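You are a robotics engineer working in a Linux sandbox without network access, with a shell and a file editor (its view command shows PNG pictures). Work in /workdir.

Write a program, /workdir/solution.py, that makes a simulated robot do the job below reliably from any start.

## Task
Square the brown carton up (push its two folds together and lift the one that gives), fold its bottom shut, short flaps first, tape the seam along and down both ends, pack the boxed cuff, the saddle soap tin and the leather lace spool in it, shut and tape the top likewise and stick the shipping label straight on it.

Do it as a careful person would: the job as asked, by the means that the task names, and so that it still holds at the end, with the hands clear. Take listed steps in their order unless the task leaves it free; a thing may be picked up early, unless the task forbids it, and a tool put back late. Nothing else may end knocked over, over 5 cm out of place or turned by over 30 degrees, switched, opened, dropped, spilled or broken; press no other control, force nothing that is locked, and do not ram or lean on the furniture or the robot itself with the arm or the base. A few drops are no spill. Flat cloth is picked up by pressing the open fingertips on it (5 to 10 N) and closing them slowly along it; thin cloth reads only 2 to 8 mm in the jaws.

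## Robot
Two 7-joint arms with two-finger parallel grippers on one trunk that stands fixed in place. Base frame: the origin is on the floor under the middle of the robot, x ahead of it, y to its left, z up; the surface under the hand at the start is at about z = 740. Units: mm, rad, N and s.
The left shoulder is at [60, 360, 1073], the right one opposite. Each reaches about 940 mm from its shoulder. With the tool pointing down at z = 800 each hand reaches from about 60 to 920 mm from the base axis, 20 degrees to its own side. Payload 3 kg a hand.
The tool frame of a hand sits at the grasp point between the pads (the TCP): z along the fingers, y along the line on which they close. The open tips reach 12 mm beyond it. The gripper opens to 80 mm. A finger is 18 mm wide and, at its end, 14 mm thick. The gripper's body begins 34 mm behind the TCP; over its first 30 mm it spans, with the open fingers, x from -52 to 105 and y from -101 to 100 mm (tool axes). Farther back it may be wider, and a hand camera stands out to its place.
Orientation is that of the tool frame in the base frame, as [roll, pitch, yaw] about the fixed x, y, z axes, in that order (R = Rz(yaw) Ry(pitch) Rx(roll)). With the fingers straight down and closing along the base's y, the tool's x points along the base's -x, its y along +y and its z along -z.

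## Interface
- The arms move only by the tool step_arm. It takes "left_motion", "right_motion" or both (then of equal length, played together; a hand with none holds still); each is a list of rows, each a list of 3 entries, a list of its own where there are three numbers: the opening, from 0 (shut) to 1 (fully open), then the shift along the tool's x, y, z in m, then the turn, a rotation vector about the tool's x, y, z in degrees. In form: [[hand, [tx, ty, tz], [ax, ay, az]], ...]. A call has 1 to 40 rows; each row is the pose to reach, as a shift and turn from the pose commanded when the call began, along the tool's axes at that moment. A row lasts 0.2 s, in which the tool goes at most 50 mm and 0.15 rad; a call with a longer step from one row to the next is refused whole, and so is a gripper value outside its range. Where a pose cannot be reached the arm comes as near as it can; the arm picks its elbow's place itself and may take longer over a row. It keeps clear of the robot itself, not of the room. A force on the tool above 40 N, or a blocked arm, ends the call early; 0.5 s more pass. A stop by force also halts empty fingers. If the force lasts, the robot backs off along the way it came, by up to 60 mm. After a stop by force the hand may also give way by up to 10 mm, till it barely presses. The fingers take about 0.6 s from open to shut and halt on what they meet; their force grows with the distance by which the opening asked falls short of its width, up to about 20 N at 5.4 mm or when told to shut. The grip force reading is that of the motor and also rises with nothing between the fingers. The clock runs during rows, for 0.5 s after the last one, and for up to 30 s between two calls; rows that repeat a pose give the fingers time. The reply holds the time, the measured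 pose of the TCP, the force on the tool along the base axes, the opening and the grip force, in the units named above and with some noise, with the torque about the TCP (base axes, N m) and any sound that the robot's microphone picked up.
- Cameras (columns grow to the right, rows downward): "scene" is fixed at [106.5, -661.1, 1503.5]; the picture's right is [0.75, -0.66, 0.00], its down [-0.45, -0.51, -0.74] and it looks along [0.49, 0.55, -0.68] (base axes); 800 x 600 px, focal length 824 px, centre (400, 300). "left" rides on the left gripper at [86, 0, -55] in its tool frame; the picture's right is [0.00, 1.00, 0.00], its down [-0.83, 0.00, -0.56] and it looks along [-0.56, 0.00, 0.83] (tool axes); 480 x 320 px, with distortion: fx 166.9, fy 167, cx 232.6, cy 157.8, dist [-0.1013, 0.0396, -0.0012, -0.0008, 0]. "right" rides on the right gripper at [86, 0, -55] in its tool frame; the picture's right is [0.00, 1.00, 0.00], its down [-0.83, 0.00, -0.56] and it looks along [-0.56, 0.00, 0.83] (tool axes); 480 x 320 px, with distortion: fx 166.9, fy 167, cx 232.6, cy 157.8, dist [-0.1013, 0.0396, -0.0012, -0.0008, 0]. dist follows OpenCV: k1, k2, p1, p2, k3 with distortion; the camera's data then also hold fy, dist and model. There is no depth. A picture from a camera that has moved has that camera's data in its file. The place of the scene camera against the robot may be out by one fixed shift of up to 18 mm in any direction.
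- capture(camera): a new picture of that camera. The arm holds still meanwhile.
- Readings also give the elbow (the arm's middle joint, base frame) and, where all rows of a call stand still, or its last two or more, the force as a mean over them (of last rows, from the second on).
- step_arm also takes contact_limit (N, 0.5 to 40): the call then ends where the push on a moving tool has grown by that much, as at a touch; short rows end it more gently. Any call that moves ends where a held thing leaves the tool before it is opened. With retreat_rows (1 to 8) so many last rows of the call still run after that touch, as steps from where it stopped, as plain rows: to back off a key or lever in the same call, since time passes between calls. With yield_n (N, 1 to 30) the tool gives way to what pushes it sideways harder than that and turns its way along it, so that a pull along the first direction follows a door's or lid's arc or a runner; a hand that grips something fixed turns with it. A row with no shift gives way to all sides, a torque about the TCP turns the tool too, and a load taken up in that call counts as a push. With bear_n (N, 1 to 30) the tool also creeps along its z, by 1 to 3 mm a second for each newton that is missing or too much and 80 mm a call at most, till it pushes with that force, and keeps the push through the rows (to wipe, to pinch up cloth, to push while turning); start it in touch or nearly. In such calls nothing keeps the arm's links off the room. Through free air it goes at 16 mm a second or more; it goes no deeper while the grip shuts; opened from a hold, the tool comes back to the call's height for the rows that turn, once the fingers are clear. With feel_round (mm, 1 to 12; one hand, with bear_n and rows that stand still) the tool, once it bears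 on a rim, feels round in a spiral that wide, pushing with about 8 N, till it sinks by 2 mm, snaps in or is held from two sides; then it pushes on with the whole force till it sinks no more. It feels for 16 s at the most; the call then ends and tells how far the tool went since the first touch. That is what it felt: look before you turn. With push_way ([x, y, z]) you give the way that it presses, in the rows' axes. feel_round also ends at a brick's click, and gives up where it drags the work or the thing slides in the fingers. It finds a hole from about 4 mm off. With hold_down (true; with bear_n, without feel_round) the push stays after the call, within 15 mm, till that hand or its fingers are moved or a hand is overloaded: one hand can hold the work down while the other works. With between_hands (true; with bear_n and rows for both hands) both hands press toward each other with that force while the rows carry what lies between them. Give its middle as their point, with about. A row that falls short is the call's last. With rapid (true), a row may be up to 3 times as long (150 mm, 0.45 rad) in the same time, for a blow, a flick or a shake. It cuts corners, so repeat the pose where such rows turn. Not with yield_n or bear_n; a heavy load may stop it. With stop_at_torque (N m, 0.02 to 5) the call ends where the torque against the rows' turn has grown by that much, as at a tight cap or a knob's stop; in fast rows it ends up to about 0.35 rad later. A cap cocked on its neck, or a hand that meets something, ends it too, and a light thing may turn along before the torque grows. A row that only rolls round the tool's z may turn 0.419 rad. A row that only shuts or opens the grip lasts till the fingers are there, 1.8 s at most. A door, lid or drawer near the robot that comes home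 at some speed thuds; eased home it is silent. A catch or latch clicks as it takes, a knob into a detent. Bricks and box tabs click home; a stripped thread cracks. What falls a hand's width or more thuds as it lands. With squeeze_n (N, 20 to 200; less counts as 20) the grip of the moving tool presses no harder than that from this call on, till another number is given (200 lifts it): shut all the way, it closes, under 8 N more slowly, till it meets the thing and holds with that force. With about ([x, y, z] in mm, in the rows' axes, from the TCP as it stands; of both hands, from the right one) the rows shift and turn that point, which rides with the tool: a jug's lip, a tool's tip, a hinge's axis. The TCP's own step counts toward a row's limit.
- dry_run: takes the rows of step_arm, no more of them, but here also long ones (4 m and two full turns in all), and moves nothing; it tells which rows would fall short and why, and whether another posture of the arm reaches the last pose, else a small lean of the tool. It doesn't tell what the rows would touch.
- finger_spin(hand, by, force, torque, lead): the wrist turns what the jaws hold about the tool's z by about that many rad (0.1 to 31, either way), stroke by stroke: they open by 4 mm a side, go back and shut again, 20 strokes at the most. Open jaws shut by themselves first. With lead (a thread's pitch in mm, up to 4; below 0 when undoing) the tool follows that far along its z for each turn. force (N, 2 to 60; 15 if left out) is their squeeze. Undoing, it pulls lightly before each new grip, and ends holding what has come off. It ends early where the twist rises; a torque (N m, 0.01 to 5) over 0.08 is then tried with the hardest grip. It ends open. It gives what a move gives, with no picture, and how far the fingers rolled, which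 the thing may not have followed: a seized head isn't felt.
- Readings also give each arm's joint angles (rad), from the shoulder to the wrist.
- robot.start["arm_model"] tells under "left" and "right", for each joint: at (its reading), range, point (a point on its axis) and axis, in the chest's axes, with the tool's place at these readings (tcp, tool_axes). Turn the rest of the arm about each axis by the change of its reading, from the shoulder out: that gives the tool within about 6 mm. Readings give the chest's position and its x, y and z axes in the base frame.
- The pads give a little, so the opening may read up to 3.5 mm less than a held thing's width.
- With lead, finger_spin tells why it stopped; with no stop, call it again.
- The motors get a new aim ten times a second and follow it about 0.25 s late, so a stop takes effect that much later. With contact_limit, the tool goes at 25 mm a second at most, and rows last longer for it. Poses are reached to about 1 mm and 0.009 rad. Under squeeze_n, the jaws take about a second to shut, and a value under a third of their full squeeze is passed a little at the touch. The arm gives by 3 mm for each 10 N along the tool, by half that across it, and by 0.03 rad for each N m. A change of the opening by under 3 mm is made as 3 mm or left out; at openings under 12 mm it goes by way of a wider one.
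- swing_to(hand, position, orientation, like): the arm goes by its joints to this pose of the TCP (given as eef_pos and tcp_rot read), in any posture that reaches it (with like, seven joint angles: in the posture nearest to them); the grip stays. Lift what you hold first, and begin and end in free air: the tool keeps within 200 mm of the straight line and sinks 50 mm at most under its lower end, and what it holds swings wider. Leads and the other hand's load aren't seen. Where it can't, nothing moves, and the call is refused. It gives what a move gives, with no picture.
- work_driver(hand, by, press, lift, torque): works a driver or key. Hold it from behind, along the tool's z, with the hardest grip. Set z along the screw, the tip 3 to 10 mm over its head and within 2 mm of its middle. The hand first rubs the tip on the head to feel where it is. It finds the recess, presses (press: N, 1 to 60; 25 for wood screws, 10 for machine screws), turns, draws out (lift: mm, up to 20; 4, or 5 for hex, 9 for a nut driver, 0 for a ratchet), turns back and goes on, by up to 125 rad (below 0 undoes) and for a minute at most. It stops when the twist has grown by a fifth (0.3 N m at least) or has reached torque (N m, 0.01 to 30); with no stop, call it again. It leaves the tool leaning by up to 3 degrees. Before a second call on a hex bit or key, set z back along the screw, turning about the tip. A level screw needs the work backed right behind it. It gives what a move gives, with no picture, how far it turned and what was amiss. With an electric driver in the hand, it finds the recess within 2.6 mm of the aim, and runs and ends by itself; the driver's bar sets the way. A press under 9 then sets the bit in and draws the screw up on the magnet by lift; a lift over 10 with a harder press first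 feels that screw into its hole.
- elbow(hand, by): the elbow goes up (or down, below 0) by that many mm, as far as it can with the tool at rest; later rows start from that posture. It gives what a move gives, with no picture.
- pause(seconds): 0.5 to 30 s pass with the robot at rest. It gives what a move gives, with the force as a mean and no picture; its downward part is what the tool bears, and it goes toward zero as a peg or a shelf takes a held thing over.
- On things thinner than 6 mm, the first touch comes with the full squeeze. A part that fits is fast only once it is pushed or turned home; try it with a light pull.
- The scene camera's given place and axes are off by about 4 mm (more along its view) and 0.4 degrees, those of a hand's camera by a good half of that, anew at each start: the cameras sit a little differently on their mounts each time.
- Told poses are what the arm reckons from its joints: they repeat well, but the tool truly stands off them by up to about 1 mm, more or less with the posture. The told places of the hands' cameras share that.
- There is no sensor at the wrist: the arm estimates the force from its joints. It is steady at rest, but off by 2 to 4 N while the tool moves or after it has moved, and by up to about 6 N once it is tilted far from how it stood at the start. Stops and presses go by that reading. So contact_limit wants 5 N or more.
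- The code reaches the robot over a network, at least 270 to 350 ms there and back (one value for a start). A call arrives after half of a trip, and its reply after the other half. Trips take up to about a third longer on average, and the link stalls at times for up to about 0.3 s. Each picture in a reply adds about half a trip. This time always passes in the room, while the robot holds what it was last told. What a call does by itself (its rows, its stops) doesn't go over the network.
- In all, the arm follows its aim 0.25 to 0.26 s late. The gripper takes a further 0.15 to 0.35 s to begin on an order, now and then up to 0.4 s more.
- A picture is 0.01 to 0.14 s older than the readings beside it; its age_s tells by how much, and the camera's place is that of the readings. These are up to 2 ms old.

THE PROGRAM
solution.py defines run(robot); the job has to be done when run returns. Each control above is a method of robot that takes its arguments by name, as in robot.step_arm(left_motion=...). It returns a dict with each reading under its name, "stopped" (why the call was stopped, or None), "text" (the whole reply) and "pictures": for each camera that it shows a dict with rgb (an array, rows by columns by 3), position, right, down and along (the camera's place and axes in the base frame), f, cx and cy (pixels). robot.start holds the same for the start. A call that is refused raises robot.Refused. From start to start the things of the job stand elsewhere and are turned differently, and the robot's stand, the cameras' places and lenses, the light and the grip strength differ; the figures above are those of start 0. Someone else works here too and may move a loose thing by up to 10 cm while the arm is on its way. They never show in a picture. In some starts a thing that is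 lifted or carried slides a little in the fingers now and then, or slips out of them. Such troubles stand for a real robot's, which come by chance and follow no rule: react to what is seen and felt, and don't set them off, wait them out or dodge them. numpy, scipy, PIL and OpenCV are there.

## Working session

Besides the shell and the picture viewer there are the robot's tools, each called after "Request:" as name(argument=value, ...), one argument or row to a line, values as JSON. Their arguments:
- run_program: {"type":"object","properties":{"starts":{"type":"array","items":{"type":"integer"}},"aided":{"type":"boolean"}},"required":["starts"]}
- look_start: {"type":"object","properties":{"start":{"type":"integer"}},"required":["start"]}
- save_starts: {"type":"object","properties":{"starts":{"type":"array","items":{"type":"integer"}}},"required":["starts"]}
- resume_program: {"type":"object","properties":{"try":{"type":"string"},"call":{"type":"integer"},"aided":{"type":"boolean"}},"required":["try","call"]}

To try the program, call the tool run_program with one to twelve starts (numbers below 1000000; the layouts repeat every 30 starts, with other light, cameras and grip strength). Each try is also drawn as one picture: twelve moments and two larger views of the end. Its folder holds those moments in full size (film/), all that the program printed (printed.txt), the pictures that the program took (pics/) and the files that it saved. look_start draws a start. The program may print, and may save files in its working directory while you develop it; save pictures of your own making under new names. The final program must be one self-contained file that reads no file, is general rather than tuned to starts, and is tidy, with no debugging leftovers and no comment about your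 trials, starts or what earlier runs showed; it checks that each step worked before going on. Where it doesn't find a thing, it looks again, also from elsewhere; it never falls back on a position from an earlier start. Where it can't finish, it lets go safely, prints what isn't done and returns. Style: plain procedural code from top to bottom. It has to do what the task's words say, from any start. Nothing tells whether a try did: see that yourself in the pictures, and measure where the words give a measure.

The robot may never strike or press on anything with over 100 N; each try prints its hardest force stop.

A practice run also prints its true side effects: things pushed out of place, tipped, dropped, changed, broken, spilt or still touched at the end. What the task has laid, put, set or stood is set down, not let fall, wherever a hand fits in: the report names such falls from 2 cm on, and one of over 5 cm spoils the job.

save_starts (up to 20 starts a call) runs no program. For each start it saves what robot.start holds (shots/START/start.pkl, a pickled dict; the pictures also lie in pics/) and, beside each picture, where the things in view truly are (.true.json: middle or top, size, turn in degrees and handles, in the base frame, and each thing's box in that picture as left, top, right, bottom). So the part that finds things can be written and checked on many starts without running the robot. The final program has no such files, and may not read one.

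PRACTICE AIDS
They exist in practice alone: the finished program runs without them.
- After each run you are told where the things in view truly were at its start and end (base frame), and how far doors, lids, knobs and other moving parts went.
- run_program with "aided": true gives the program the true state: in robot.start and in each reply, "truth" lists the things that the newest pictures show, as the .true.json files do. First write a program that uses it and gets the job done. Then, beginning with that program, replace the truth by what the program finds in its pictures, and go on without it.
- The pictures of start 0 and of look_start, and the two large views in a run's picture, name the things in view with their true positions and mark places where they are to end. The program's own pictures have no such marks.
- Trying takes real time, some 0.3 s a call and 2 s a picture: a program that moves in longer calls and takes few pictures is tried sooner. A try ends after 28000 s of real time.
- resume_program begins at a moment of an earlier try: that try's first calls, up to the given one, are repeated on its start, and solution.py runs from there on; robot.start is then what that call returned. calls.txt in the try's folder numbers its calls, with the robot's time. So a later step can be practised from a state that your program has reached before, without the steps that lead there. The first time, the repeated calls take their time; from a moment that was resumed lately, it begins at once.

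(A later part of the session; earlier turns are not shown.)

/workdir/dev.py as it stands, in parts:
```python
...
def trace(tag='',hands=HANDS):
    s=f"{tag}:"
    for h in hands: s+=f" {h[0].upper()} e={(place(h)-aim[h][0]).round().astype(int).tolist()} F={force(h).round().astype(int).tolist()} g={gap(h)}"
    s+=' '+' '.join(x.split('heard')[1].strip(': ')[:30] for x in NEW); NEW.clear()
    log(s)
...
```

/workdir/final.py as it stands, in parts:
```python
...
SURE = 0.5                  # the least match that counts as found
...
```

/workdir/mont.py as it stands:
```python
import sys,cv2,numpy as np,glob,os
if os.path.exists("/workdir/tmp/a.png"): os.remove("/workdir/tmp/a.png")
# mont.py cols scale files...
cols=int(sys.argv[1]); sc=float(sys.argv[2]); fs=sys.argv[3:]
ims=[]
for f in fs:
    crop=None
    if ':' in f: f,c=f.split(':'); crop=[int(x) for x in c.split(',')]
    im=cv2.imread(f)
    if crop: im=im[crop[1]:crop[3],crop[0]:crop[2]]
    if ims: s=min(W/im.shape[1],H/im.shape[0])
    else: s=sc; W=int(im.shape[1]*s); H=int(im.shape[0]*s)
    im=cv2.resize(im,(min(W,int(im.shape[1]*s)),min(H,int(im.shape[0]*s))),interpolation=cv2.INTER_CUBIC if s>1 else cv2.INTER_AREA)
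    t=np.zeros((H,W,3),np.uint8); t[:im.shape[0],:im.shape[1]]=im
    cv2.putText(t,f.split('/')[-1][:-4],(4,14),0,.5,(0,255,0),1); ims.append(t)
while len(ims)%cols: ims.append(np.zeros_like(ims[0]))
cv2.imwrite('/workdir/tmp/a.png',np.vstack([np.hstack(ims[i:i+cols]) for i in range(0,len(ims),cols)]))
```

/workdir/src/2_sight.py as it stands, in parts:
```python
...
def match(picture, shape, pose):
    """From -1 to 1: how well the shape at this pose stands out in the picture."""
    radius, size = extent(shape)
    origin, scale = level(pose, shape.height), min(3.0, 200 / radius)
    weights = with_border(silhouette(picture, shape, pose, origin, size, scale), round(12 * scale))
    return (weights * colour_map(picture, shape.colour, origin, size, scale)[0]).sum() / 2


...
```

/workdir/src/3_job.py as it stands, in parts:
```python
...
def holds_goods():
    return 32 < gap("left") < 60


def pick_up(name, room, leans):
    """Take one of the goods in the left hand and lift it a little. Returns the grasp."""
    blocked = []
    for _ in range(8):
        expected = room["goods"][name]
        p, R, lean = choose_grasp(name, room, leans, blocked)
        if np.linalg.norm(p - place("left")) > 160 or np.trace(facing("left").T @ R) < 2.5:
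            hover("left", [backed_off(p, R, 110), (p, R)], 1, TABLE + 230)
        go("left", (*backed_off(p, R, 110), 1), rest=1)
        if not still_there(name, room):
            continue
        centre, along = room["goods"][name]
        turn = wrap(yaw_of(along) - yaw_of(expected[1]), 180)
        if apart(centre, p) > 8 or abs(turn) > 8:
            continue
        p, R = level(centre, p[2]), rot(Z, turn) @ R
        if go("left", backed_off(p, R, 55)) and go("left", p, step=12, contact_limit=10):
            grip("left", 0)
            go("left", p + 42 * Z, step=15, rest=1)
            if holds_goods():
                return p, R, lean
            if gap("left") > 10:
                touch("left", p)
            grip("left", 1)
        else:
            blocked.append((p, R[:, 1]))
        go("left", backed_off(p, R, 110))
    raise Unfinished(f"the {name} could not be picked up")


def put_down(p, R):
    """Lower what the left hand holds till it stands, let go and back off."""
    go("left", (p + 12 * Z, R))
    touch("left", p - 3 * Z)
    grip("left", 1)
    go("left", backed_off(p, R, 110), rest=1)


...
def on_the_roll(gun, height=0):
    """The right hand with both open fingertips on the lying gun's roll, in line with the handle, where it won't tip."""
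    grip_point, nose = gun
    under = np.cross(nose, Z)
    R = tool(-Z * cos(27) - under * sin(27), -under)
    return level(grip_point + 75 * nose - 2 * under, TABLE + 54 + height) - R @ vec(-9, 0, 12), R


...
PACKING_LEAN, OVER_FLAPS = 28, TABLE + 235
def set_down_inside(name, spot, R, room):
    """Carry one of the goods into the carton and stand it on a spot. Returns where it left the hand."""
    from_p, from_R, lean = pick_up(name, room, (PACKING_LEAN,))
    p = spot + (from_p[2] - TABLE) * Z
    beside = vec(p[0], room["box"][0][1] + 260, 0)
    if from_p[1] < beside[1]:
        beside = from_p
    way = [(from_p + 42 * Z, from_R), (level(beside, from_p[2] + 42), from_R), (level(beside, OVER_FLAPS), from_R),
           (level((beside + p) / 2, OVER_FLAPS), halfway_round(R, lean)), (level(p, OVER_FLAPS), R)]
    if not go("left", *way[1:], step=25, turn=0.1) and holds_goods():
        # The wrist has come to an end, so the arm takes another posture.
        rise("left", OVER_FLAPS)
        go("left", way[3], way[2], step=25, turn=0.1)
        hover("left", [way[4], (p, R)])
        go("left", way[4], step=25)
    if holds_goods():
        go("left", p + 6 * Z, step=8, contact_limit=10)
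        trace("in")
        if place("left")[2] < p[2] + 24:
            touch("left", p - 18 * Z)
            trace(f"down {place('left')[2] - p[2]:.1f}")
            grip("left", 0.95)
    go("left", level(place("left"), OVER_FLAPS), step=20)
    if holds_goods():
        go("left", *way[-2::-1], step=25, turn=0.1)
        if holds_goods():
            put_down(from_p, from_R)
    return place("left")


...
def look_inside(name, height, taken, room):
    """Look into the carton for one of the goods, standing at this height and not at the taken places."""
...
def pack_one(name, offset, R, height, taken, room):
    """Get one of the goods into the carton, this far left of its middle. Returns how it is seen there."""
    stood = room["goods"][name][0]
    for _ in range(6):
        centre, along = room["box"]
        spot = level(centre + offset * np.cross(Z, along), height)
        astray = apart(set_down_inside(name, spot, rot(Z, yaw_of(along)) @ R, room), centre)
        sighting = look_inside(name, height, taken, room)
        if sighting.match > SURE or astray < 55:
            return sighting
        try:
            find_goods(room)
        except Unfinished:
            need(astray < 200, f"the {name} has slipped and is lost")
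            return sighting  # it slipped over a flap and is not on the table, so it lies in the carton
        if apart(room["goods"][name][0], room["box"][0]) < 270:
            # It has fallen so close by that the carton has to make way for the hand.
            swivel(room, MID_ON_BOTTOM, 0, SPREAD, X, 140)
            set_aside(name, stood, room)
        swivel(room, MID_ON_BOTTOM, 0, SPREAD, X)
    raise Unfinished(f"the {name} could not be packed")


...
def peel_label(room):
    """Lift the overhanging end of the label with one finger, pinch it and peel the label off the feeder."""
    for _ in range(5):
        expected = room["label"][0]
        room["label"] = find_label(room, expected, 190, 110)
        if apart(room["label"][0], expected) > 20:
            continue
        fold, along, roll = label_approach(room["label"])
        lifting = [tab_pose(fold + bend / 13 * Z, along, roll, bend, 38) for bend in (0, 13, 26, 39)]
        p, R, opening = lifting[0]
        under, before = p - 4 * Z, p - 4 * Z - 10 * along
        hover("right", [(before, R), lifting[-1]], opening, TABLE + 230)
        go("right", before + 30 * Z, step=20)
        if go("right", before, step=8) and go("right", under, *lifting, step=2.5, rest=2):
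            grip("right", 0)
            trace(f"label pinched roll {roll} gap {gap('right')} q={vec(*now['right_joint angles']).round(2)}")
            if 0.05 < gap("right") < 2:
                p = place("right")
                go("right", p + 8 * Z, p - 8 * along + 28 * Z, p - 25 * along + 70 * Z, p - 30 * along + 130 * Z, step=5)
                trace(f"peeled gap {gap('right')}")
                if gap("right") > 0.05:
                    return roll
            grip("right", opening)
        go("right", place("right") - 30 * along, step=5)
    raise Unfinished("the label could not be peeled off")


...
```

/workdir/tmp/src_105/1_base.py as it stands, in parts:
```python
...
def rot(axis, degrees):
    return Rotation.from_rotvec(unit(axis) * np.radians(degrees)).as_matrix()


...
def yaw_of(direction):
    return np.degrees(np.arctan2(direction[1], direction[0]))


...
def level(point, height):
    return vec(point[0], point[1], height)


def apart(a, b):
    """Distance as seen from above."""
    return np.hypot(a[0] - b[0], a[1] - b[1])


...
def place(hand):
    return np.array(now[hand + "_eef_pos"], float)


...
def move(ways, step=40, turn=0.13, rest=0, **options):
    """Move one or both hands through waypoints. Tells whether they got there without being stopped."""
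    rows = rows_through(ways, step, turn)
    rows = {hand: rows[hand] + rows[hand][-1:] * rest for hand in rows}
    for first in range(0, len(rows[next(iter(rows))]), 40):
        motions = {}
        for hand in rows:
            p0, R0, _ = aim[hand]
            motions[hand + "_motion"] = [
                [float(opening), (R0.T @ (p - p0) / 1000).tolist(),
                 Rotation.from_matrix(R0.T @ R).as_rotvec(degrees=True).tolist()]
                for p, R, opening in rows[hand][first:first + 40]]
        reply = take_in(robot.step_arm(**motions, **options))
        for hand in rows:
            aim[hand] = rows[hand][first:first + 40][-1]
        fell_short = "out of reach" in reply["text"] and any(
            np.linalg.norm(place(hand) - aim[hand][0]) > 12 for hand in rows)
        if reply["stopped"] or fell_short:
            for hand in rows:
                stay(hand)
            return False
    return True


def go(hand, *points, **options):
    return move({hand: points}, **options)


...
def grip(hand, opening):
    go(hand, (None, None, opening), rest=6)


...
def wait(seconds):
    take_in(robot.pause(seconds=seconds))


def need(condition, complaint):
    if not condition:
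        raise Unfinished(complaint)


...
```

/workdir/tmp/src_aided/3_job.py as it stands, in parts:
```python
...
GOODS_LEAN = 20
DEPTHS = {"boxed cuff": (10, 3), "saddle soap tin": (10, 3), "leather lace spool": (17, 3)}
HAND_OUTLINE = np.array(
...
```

```bash
cd /workdir && sed -n '1547p' runs/108_start230/prog.py; sed -n '1211p' runs/108_start242/prog.py; grep -h "40 N" runs/108_start230/printed.txt runs/108_start242/printed.txt; awk '$2>1358 && $2<1406' runs/108_start230/calls.txt | tr '\n' ';'; echo; awk '$2>1118 && $2<1140' runs/108_start242/calls.txt | tr '\n' ';'; grep "see gun" runs/108_start230/log.txt | tail -6; grep cramped runs/108_start242/log.txt | tail -4; ls runs/108_start230/film; grep -h "roll force" runs/10[78]_start*/log.txt | awk '{printf "%s ",$4}'
```

```text
        if go("right", before, step=8) and go("right", under, *lifting, step=2.5, rest=2):
        go("right", on_the_roll(gun, -3), step=3, rest=2)
[1373] !! ['peel_label:1547', 'stick_label:1565'] stopped in row 4 (right hand): the force on the tool passed its limit at 40 N (the reading []
[1126] !! ['slide_gun:1211', 'take_gun:1261'] stopped in row 6 (right hand): the force on the tool passed its limit at 40 N (the reading []
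586 1358.2 s step_arm;587 1360.1 s step_arm;588 1360.5 s capture;589 1362.8 s step_arm;590 1365.5 s swing_to;591 1367.5 s step_arm;592 1369.8 s step_arm;593 1371.4 s step_arm;594 1372.9 s step_arm;595 1375.0 s step_arm;596 1377.6 s step_arm;597 1381.0 s swing_to;598 1383.1 s step_arm;599 1385.0 s step_arm;600 1385.3 s capture;601 1387.6 s step_arm;602 1390.4 s swing_to;603 1392.4 s step_arm;604 1394.7 s step_arm;605 1396.3 s step_arm;606 1401.2 s step_arm;607 1403.8 s step_arm;
482 1118.8 s swing_to;483 1120.7 s step_arm;484 1121.9 s step_arm;485 1122.3 s capture;486 1124.5 s step_arm;487 1126.4 s step_arm;488 1128.1 s step_arm;489 1129.3 s swing_to;490 1130.5 s step_arm;491 1130.9 s capture;492 1133.1 s step_arm;493 1135.4 s step_arm;[725] see gun [ 426. -420.] 84.9 err [2.1 1.1] -0.1 
[1184] see gun [ 426. -420.] 85.0 err [1.9 1.3] -0.0 
[1195] see gun [ 429. -422.] 90.5 err [0.9 1.6] 0.5 
[1201] see gun [ 427. -421.] 90.5 err [-0.7  3.2] 0.5 
[1472] see gun [ 431. -417.] 96.3 err [1.5 1.3] 0.3 
[1483] see gun [ 427. -423.] 87.0 err [1.4 0.2] 0.0 
[1237] cramped right ['roll:1334', 'tape_seam:1366'] [ 0.5  0.   0.5  2.9  2.6  1.4 -0.8] wall 450
[1250] cramped right ['tape_seam:1370', 'shut_and_tape:1401'] [ 0.5 -0.   0.5  2.8  2.5  1.3 -0.5] wall 440
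[1251] cramped right ['rise:251', 'park:283'] [ 0.5 -0.   0.5  2.8  2.5  1.3 -0.5] wall 440
[1255] cramped right ['park:284', 'tape_seam:1371'] [ 0.5 -0.   0.5  2.8  2.5  1.3 -0.5] wall 440
00_0s.png
01_51s.png
02_86s.png
03_144s.png
04_231s.png
05_322s.png
06_511s.png
07_675s.png
08_834s.png
09_1029s.png
10_1219s.png
11_1491s.png
10.4 14.3 9.8 11.2 11.8 10.1 10.6 9.7 9.1 8.0 11.7 9.7 8.5 14.7 13.4 9.9 8.4 9.2 9.9 11.0 6.5 9.3 9.9 8.6 11.7 12.9 8.3 8.9 9.1 12.0 7.9 11.3 11.5 12.5 10.1 9.3 10.3 12.1 13.9 10.3 9.9 8.4 10.6 11.7 7.8 11.6 12.0 11.3 8.9 9.4 9.5 10.0 12.3 14.6 9.3 11.2 12.2 11.7 12.3 11.1 13.0 13.4 9.8 10.9 10.7 10.4 14.1 11.1 10.7 14.4 9.8 11.2 9.1 12.3 12.0 9.9 11.3 8.8 1.4 10.9 8.6 10.0 9.5 9.9 10.9 12.2 13.2 
```

```bash
cd /workdir && cat > tmp/ed.py <<'EOF'
def edit(f,pairs):
    f='/workdir/src/'+f
    s=open(f).read()
    for a,b in pairs:
        assert s.count(a)==1,(a,s.count(a))
        s=s.replace(a,b)
    open(f,'w').write(s)
EOF
cd tmp && python - <<'EOF'
from ed import edit
edit('1_base.py',[
('''        if reply["stopped"] or fell_short:
''','''        if reply["stopped"] or fell_short:
            if "left the tool" in str(reply["stopped"]):
                wait(1)  # the jaws take a moment to shut on nothing
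'''),
])
edit('3_job.py',[
('''stand it on a spot. Returns where it left the hand."""''','''stand it on a spot. Tells whether it was let go there."""'''),
('''            grip("left", 0.95)
    go("left", level(place("left"), OVER_FLAPS), step=20)
    if holds_goods():
        go("left", *way[-2::-1], step=25, turn=0.1)
        if holds_goods():
            put_down(from_p, from_R)
    return place("left")
''','''            let_go_inside = holds_goods()
            grip("left", 0.95)
    go("left", level(place("left"), OVER_FLAPS), step=20)
    if holds_goods():
        go("left", *way[-2::-1], step=25, turn=0.1)
        if holds_goods():
            put_down(from_p, from_R)
    return let_go_inside
'''),
('''    if holds_goods():
        go("left", p + 6 * Z, step=8, contact_limit=10)
        trace("in")
        if place("left")[2] < p[2] + 24:''','''    let_go_inside = False
    if holds_goods():
        go("left", p + 6 * Z, step=8, contact_limit=10)
        trace("in")
        if place("left")[2] < p[2] + 24:'''),
('''        astray = apart(set_down_inside(name, spot, rot(Z, yaw_of(along)) @ R, room), centre)
        sighting = look_inside(name, height, taken, room)
        if sighting.match > SURE or astray < 55:
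            return sighting
''','''        let_go_inside = set_down_inside(name, spot, rot(Z, yaw_of(along)) @ R, room)
        over_carton = apart(place("left"), centre) < 200
        sighting = look_inside(name, height, taken, room)
        if sighting.match > SURE or let_go_inside:
            return sighting
'''),
('''            need(astray < 200, f"the {name} has slipped and is lost")
            return sighting  # it slipped over a flap and is not on the table, so it lies in the carton''',
'''            need(over_carton, f"the {name} has slipped and is lost")
            return sighting  # it slipped over the carton and is not on the table, so it lies inside'''),
('''        under, before = p - 4 * Z, p - 4 * Z - 10 * along''','''        under, before = p - 2.5 * Z - along, p - 2.5 * Z - 10 * along'''),
('''        go("right", on_the_roll(gun, -3), step=3, rest=2)''','''        go("right", on_the_roll(gun, -3), step=2, rest=2)'''),
])
EOF
cd ..; python build.py; python summ.py 108 | cut -d'|' -f2 | cut -c1-260; grep -h "inside\|down \|pushed" runs/108_start2{11,30,36,37,38,39,41,42,43}/log.txt | grep -v cramped | sed 's/: L e.*//; s/\[[0-9]*\] //; s/inside //; s/leather lace//; s/saddle soap//; s/boxed//' | tr -s ' ' | tr '\n' ';'
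```

```text
1627 lines; longest 127
 [39] see flat [427.  48.] -115.7 err [-5.  -5.8] -0.7 ##  ; [161] see flat [427.  49.] -115.6 err [-5.  -5.2] -0.6 ##  ; [700] sounds missing set() ; [1356] sounds missing set() ; [1404] label pinched roll -35 gap 0.4  ; [1467] label on box [16. -1.] -0.5 0.7
 [202] see leather lace spool [624. 420.] 0.0 NOT THERE ; [695] sounds missing set() ; [1335] sounds missing set() ; [1404] label pinched roll 25 gap 0.3  ; [1466] label on box [ 2. -2.] -0.2 0.77
 [608] sounds missing set() ; [1242] sounds missing set() ; [1286] label pinched roll 25 gap 0.4  ; [1347] label on box [ 1. -0.] 0.1 0.7
 [611] sounds missing set() ; [1246] sounds missing {'near edge'} ; [1398] sounds missing set() ; [1442] label pinched roll -35 gap 0.2  ; [1504] label on box [ 5. -2.] -0.5 0.71
 [606] sounds missing set() ; [1236] sounds missing set() ; [1282] label pinched roll -25 gap 0.2  ; [1343] label on box [5. 0.] 0.1 0.81
 [622] sounds missing set() ; [1263] sounds missing set() ; [1308] label pinched roll -35 gap 0.4  ; [1371] label on box [ 3. -4.] -1.3 0.72
 [185] see flat [489.  72.] -89.2 err [-2.2 -7.2] -0.2 ##  ; [604] sounds missing set() ; [1222] sounds missing set() ; [1263] label pinched roll 25 gap 0.4  ; [1325] label on box [-0. -1.] 0.8 0.66
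 [650] sounds missing set() ; [1293] sounds missing set() ; [1341] label pinched roll -35 gap 0.3  ; [1403] label on box [ 2. -1.] 0.0 0.73
 [617] sounds missing set() ; [1282] sounds missing set() ; [1327] label pinched roll -35 gap 0.3  ; [1392] label on box [ 6. -2.] -1.1 0.79
 [618] sounds missing set() ; [1280] sounds missing set() ; [1322] label pinched roll 15 gap 0.2  ; [1384] label on box [ 6. -0.] 0.3 0.74
down 0.3; cuff [ -1. -14. 0.] 0.83;down 0.4; tin [ -3. -40. 0.] 0.93;down 0.1; spool [ 0. 20. 0.] 0.87;down 0.5; cuff [ -1. -12. 0.] 0.81;down -0.4; tin [ -4. -36. 0.] 0.9;down 0.0; spool [-1. 20. 0.] 0.85;down 0.6; cuff [ -1. -14. 0.] 0.86;down -0.4; tin [ -2. -39. 0.] 0.9;down -0.7; spool [-1. 16. 0.] 0.85;down -0.6; cuff [ -1. -15. 0.] 0.77;down 0.3; tin [ -3. -42. 0.] 0.9;down -0.4; spool [-0. 16. 0.] 0.86;down -0.6; cuff [ -1. -14. 0.] 0.83;down -0.2; tin [ -2. -41. 0.] 0.92;down -0.4; spool [ 1. 18. 0.] 0.89;down -0.7; cuff [ -1. -14. 0.] 0.8;down -0.1; tin [ -3. -43. 0.] 0.91;down -0.5; spool [ 0. 16. 0.] 0.89;down 0.0; cuff [ 0. -10. 0.] 0.84;down -0.1; tin [ -2. -33. 0.] 0.92;down 0.0; spool [ 0. 23. 0.] 0.88;down 0.1; cuff [ -1. -12. 0.] 0.81;down 2.6; tin [ -4. -40. 0.] 0.91;down -0.5; spool [-0. 16. 0.] 0.88;down -0.4; cuff [ -1. -15. 0.] 0.79;down -0.5; tin [ -1. -42. 0.] 0.89;down -0.2; spool [ 1. 18. 0.] 0.9;
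```

```bash
cd /workdir && for r in 107_start229 108_start237 108_start238; do echo == $r; grep -E "\] (far|first|second|last|near|cut|droop|straight)" runs/$r/log.txt | head -$([ $r = 108_start238 ] && echo 11 || echo 40) | sed 's/ R e=/ /' | cut -c1-110 | awk -v r=$r '(r=="108_start237" && substr($1,2)+0>1100 && substr($1,2)+0<1260) || (r=="107_start229" && substr($1,2)+0<640) || r=="108_start238"'; done
```

```text
== 107_start229
[513] droop true 0.1 x 53.2 ff 37.4
[513] droop -0.5
[530] far end: [4, 0, 2] F=[3, 2, -6] g=22.1 rip
[533] far edge: [3, -1, 1] F=[3, 1, -7] g=22.4 rip, rip
[540] first half: [2, 1, 4] F=[1, 1, 5] g=21.8 rip, rip
[564] second half: [0, 3, 4] F=[-1, 0, 2] g=22.1 rip rip, rip, rip, rip
[577] last stretch: [-1, 2, 1] F=[-6, 1, -6] g=21.8 rip, rip, rip, rip
[579] near edge: [-2, 3, 1] F=[-11, 2, -4] g=22.4 
[580] near edge: [-2, 3, 1] F=[-11, 2, -4] g=22.6 
[582] near edge: [-3, 3, 1] F=[-13, 1, -3] g=22.9 
[585] near end: [-2, 3, 1] F=[-12, 1, -4] g=22.9 rip
[591] cut: [0, 2, 1] F=[-2, 2, -6] g=22.6 snap
== 108_start237
[1136] droop true 0.0 x 53.1 ff 42.8
[1136] droop -1.4
[1154] far end: [4, -1, 2] F=[10, 1, -7] g=22.1 rip
[1157] far edge: [3, -1, 1] F=[9, 0, -8] g=22.3 rip, rip
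[1164] first half: [3, 0, 3] F=[6, 0, 1] g=21.8 rip, rip
[1188] second half: [1, 1, 2] F=[3, -2, 2] g=21.8 rip, rip rip, rip, rip
[1200] last stretch: [0, 1, 0] F=[-2, 0, -5] g=21.8 rip, rip, rip, rip
[1202] near edge: [-3, 2, 0] F=[-9, 0, -3] g=22.6 
[1204] near edge: [-4, 1, 0] F=[-10, 0, -3] g=22.7 
[1206] near edge: [-3, 1, -1] F=[-9, 1, -3] g=23.2 
[1208] near end: [-3, 1, 0] F=[-9, 1, -2] g=23.2 rip, snap, rip
[1214] cut: [1, 1, 0] F=[2, 0, -6] g=21.8 snap, rip, snap
== 108_start238
[501] droop true 0.0 x 54.6 ff 37.3
[501] droop -0.7
[518] far end: [3, -1, 2] F=[7, -1, 0] g=22.3 rip
[521] far edge: [2, -1, 1] F=[6, -3, -1] g=22.6 rip, rip
[528] first half: [0, 0, 3] F=[3, -3, 7] g=21.8 rip, rip
[551] second half: [-1, 1, 2] F=[2, -1, 8] g=21.8 rip rip, rip, rip, rip
[564] last stretch: [-1, 2, 1] F=[-2, -1, 1] g=21.8 rip, rip, rip
[566] near edge: [-3, 3, 1] F=[-10, -1, 2] g=22.3 rip
[568] near end: [-3, 2, 2] F=[-9, 0, 3] g=22.3 rip
[574] cut: [0, 2, 1] F=[1, -3, -1] g=21.8 snap
[1128] droop true 0.5 x 53.5 ff 36.7
```

```bash
cd /workdir && cat > tmp/t3.py <<'EOF'
import glob,re,collections
C=collections.defaultdict(list)
for f in sorted(glob.glob('/workdir/runs/09[6-9]_start*/log.txt')+glob.glob('/workdir/runs/1*_start*/log.txt')):
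    cur=None
    for l in open(f):
        m=re.match(r'\[\d+\] (held|far end|far edge|first half|straight|second half|last stretch|near edge|near end|cut):.*g=\S+ ?(.*)',l)
        if not m: continue
        k=m.group(1)
        if k=='held': cur=[]; continue
        if cur is None: continue
        cur.append(f"{''.join(w[0]+w[-1] for w in k.split())}{m.group(2).count('rip')}"+'s'*m.group(2).count('snap'))
        if k=='cut': C[' '.join(x[-1] if x[-1]!='s' and x[:-1] not in('st',) else x for x in cur)+' | '+str(len(cur))].append(f.split('/')[3][:3]+'_'+f.split('start')[1][:3]); cur=None
for k,v in sorted(C.items(),key=lambda kv:-len(kv[1])): print(len(v),k,v[:2])
EOF
python tmp/t3.py
```

```text
49 1 2 2 5 3 1 1 ct0s | 8 ['097_200', '097_200']
6 1 2 2 6 2 1 1 ct0s | 8 ['097_215', '101_219']
4 1 1 2 5 3 1 1 ct0s | 8 ['103_224', '103_225']
2 1 0 1 2 st0 5 3 1 1 ct0s | 10 ['097_209', '097_213']
1 1 0 1 3 st0 5 3 1 1 ct0s | 10 ['096_213']
1 1 1 3 st0 5 3 1 1 ct0s | 9 ['097_209']
1 0 1 0 2 2 st1 4 3 1 1 ct0s | 11 ['099_213']
1 1 0 2 2 st0 5 3 1 1 ct0s | 10 ['101_222']
1 1 0 1 2 st0 5 3 1 0 0 0 0 | 12 ['103_222']
1 1 0 1 3 st0 5 3 1 0 0 1 0 | 12 ['103_222']
1 1 1 2 st0 5 3 1 1 ct0s | 9 ['103_225']
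1 0 1 0 2 2 st0 5 2 1 1 0 | 11 ['106_222']
1 1 2 2 5 4 0 0 0 1 ct0s | 10 ['107_229']
1 1 2 2 5 4 0 0 0 nred2s ct1ss | 10 ['108_237']
1 1 1 1 sdhf6s 2 1 1 ct0s | 8 ['108_243']
```

```bash
cd /workdir && grep -E "\] (held|far|first|second|last|near|cut|droop|straight|sounds)" runs/108_start243/log.txt | sed 's/ R e=/ /' | cut -c1-120; ls runs/108_start243/v*find_box.png | tail -22 | cut -d/ -f3 | tr '\n' ' '; grep "see box" runs/108_start243/log.txt | cut -c1-60 | sed -n '6,24p'
```

```text
[510] droop true -0.0 x 57.9 ff 28.6
[510] droop -0.7
[521] held: L e=[1, -1, 6] F=[-2, -2, 14] g=31.6 [0, 0, 0] F=[3, 2, -9] g=21.8 
[527] far end: [4, -1, 0] F=[7, 0, -7] g=22.4 rip
[530] far edge: [4, -1, 0] F=[6, 1, -8] g=22.4 rip, rip
[537] first half: [1, 0, 0] F=[2, 1, -2] g=21.8 rip, rip
[561] second half: [2, 2, -1] F=[2, 1, -1] g=22.0 rip rip, rip, rip, rip
[574] last stretch: [1, 2, -2] F=[1, 2, -7] g=21.8 rip, rip, rip
[576] near edge: [-1, 3, -2] F=[-5, 2, -6] g=22.4 rip
[579] near end: [-1, 3, -2] F=[-4, 2, -5] g=22.4 rip
[585] cut: [1, 3, -2] F=[3, 2, -7] g=22.4 snap
[618] sounds missing set()
[1169] droop true 2.5 x 58.4 ff 28.4
[1169] droop 1.8
[1181] held: L e=[1, 0, 5] F=[-2, -1, 11] g=31.0 [0, 0, 0] F=[2, 0, -8] g=21.8 
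[1188] far end: [3, -1, 1] F=[9, 1, -8] g=22.4 rip
[1191] far edge: [2, -1, 0] F=[7, 1, -10] g=22.4 rip
[1198] first half: [1, 0, 0] F=[2, 1, -6] g=21.8 rip
[1221] second half: [0, 1, -1] F=[1, 2, -3] g=21.8 snap, rip, rip rip, rip, rip, rip
[1234] last stretch: [0, 1, -2] F=[1, 2, -8] g=21.8 rip, rip
[1236] near edge: [-3, 1, -1] F=[-6, 0, -5] g=22.4 rip
[1239] near end: [-3, 1, -2] F=[-6, 1, -5] g=22.4 rip
[1245] cut: [0, 0, -2] F=[3, 0, -8] g=22.4 snap
[1280] sounds missing set()
[1348] held: L e=[0, 0, 0] F=[-1, 0, 1] g=80.0 [0, 0, 4] F=[0, -2, 9] g=56.2 
v43_find_box.png v44_find_box.png v45_find_box.png v46_find_box.png v47_find_box.png v48_find_box.png v49_find_box.png v50_find_box.png v51_find_box.png v52_find_box.png v54_find_box.png v56_find_box.png v58_find_box.png v59_find_box.png v60_find_box.png v61_find_box.png v62_find_box.png v63_find_box.png v64_find_box.png v69_find_box.png v70_find_box.png v72_find_box.png [396] see box [489. 170.] 89.8 err [0.2 0.3] -0.2 bbf=0 bw=9
[426] see box [487. 169.] -179.8 err [0.2 0.2] -0.1 bbf=0 bt
[462] see box [487. 169.] 0.3 err [-0.   0.6] 0.0 bbf=47 btf
[630] see box [488. 171.] 1.0 err [0.8 0. ] -0.1 bbf=90 btf=
[670] see box [488. 171.] 1.0 err [0.3 0.1] bbf=90 btf=2 bw=
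[721] see box [521. 164.] -1.0 err [-0.5 -4.2] bbf=90 btf=2 
[729] see box [522. 164.] -1.1 err [ 0.  -4.5] bbf=90 btf=2 
[779] see box [490. 169.] -1.3 err [-0.5 -0.9] -0.2 btf=1 bw
[825] see box [490. 170.] -1.5 err [0.3 0.4] -0.2 bbf=90 btf
[830] see boxed cuff [350. 657.] -0.4 err [2.2 0.1] -0.4 
[871] see box [490. 171.] -1.3 err [-0.   0.5] -0.2 btf=-39 
[916] see box [490. 171.] -1.3 err [0.3 0.5] -0.2 btf=-39 bw
[960] see box [490. 170.] -1.2 err [0.5 0.4] -0.1 btf=-39 bw
[990] see box [490. 168.] -89.2 err [-0.   0.1] -0.0 bbf=90 
[1047] see box [490. 169.] 90.8 err [0.8 0.8] 0.0 bbf=90 btf
[1077] see box [489. 167.] 179.8 err [0.3 0.1] -0.2 bbf=90 b
[1120] see box [489. 169.] 0.0 err [0.2 0. ] bbf=90 btf=46 b
[1291] see box [490. 171.] 0.1 err [0.5 0.3] bbf=90 btf=90 b
[1384] see box [494. 170.] 0.9 err [1.3 0.2] -0.2 bbf=90 btf
```

```bash
cd /workdir && d=runs/108_start243; ls $d/v6[5-9]* $d/v7* | grep png | cut -d/ -f3 | tr '\n' ' '; awk '$2>1190 && $2<1225' $d/calls.txt | tr '\n' ';'; python mont.py 3 2.5 $d/v69_find_box.png:130,30,340,220 $d/v70_find_box.png:60,30,270,220 $(ls runs/108_start238/v*find_box.png | tail -3 | head -1):130,30,340,220 $(ls runs/108_start237/v*find_box.png | tail -3 | head -1):130,30,340,220 $d/v72_find_box.png:130,30,340,220 $(ls runs/106_start222/v*find_box.png | tail -3 | head -1):130,30,340,220
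```

```text
v65_find_gun.png v66_find_gun.png v67_find_gun.png v68_gun_droop.png v69_find_box.png v70_find_box.png v71_find_label.png v72_find_box.png v73_find_gun.png v74_find_gun.png v75_find_gun.png 518 1190.6 s step_arm;519 1197.5 s step_arm;520 1199.7 s step_arm;521 1204.1 s swing_to;522 1212.9 s step_arm;523 1221.4 s step_arm;524 1222.8 s step_arm;
```

View /workdir/tmp/a.png

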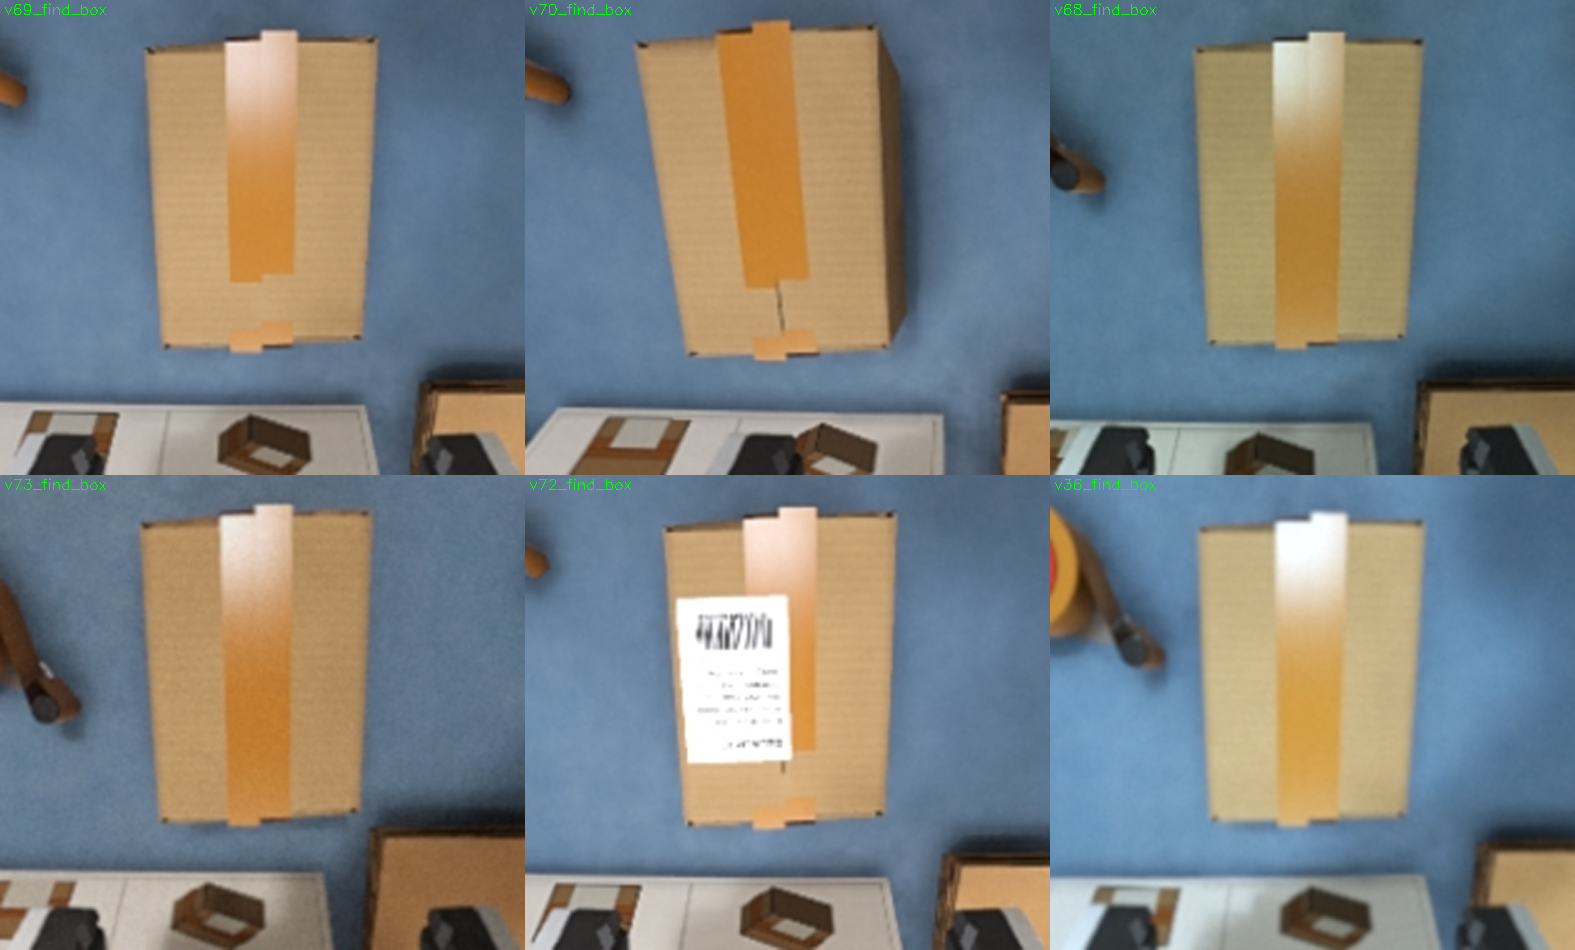

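```bash
cd /workdir && cat > tmp/t3.py <<'EOF'
import glob,re,collections
rows=[]
for f in sorted(glob.glob('/workdir/runs/09[7-9]_start*/log.txt')+glob.glob('/workdir/runs/1*_start*/log.txt')):
    x=None; d={}
    for l in open(f):
        m=re.search(r'droop true (\S+) x (\S+) ff (\S+)',l)
        if m and 'held' not in d: x=tuple(map(float,m.groups()))
        m=re.match(r'\[\d+\] (held|far end|far edge|first half|straight|second half|last stretch|near edge|near end|cut):.*R e=(\[.*?\]) F=(\[.*?\]) g=\S+ ?(.*)',l)
        if not m: continue
        k=m.group(1)
        if k=='held': d={}
        d.setdefault(k,(eval(m.group(2)),eval(m.group(3)),m.group(4).count('rip')))
        if k=='cut' and x:
            h=d['held']; rows.append((x[1],x[0],x[2],f.split('/')[3][:3]+'_'+f.split('start')[1][:3],d['far edge'][0][0],d['first half'][0][2],d['first half'][1][2]-h[1][2],d['second half'][0][2],d['second half'][1][2]-h[1][2],d['far edge'][2],d['first half'][2])); d={}
rows.sort()
print('x droop ff run | farE e1 F1 e2 F2 | rips')
for r in rows[:8]+rows[8:-16:5]+rows[-16:]: print(*r)
EOF
python tmp/t3.py; grep "see gun" runs/108_start243/log.txt
```

```text
x droop ff run | farE e1 F1 e2 F2 | rips
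50.1 18.2 19.9 103_222 1 5 11 1 4 0 2
50.8 18.2 20.0 103_222 1 5 10 2 6 0 3
50.9 18.7 20.3 101_222 1 4 8 0 4 0 2
51.1 18.6 19.5 106_222 2 4 8 1 5 0 2
51.3 18.2 20.3 097_209 1 5 11 2 4 1 3
51.7 18.8 21.6 099_213 2 4 9 1 5 0 2
52.3 0.6 37.9 107_229 2 4 9 4 7 2 2
53.1 0.0 42.8 108_237 3 3 9 2 10 2 2
53.2 0.1 37.4 107_229 3 4 11 4 8 2 2
53.4 0.5 36.7 097_212 2 3 10 2 8 2 2
53.9 -0.2 27.1 108_239 2 3 10 0 7 1 2
54.0 1.9 41.0 097_200 1 2 8 3 8 2 2
54.3 0.0 27.7 107_227 1 4 8 4 7 2 2
54.6 0.7 23.9 103_224 2 3 9 2 8 2 2
54.9 0.2 34.9 107_235 2 2 10 1 9 2 2
55.1 0.0 37.0 097_211 3 3 7 4 7 2 2
55.5 -0.6 34.0 108_230 3 2 9 1 9 2 2
55.6 0.7 22.1 108_236 1 2 7 1 6 2 2
55.7 0.6 25.3 097_215 1 3 9 0 8 2 2
55.8 -0.5 32.0 107_231 2 2 8 1 8 2 2
55.8 -0.4 34.9 107_235 3 3 9 0 7 2 2
55.8 0.4 36.6 107_211 3 2 10 1 8 2 2
55.9 -0.0 30.4 101_218 2 1 3 1 8 2 2
55.9 0.2 37.9 101_219 2 4 8 3 7 2 2
55.9 0.8 31.5 103_221 1 2 9 1 8 2 2
56.0 -0.0 27.5 108_241 1 2 7 2 5 2 2
56.0 0.2 32.1 107_231 2 2 9 1 8 2 2
56.1 -0.6 33.8 107_230 3 2 4 2 7 2 2
56.1 -0.0 36.7 107_232 3 1 8 1 8 2 2
56.2 0.0 23.8 107_234 1 0 5 0 6 2 2
56.4 -0.2 34.3 108_230 3 2 8 1 7 2 2
56.8 -0.2 25.0 097_215 2 0 6 0 6 2 2
57.9 -0.0 28.6 108_243 4 0 7 -1 8 2 2
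58.4 2.5 28.4 108_243 2 0 2 -1 5 1 1
[469] see gun [ 394. -354.] 96.7 err [0.5 2. ] 0.7 
[482] see gun [ 410. -235.] 107.5 err [1.4 1.7] 0.5 
[488] see gun [ 406. -233.] 107.0 err [-2.3  3.3] 0.0 
[636] see gun [ 408. -233.] 107.3 err [1.1 2. ] 0.3 
[650] see gun [ 391. -350.] 96.1 err [1.3 2.3] 0.1 
[660] see gun [ 390. -360.] 96.1 err [1.8 2.4] 0.1 
[1127] see gun [ 390. -360.] 96.2 err [1.7 2.1] 0.2 
[1141] see gun [ 410. -237.] 106.9 err [1.8 1.8] -0.1 
[1147] see gun [ 406. -235.] 106.5 err [-1.7  2.9] -0.5 
[1392] see gun [ 408. -236.] 106.9 err [1.9 1.9] -0.1 
[1406] see gun [ 393. -346.] 98.2 err [1.6 1.7] 0.2 
[1416] see gun [ 391. -359.] 96.4 err [1.5 2.4] 0.4 
```

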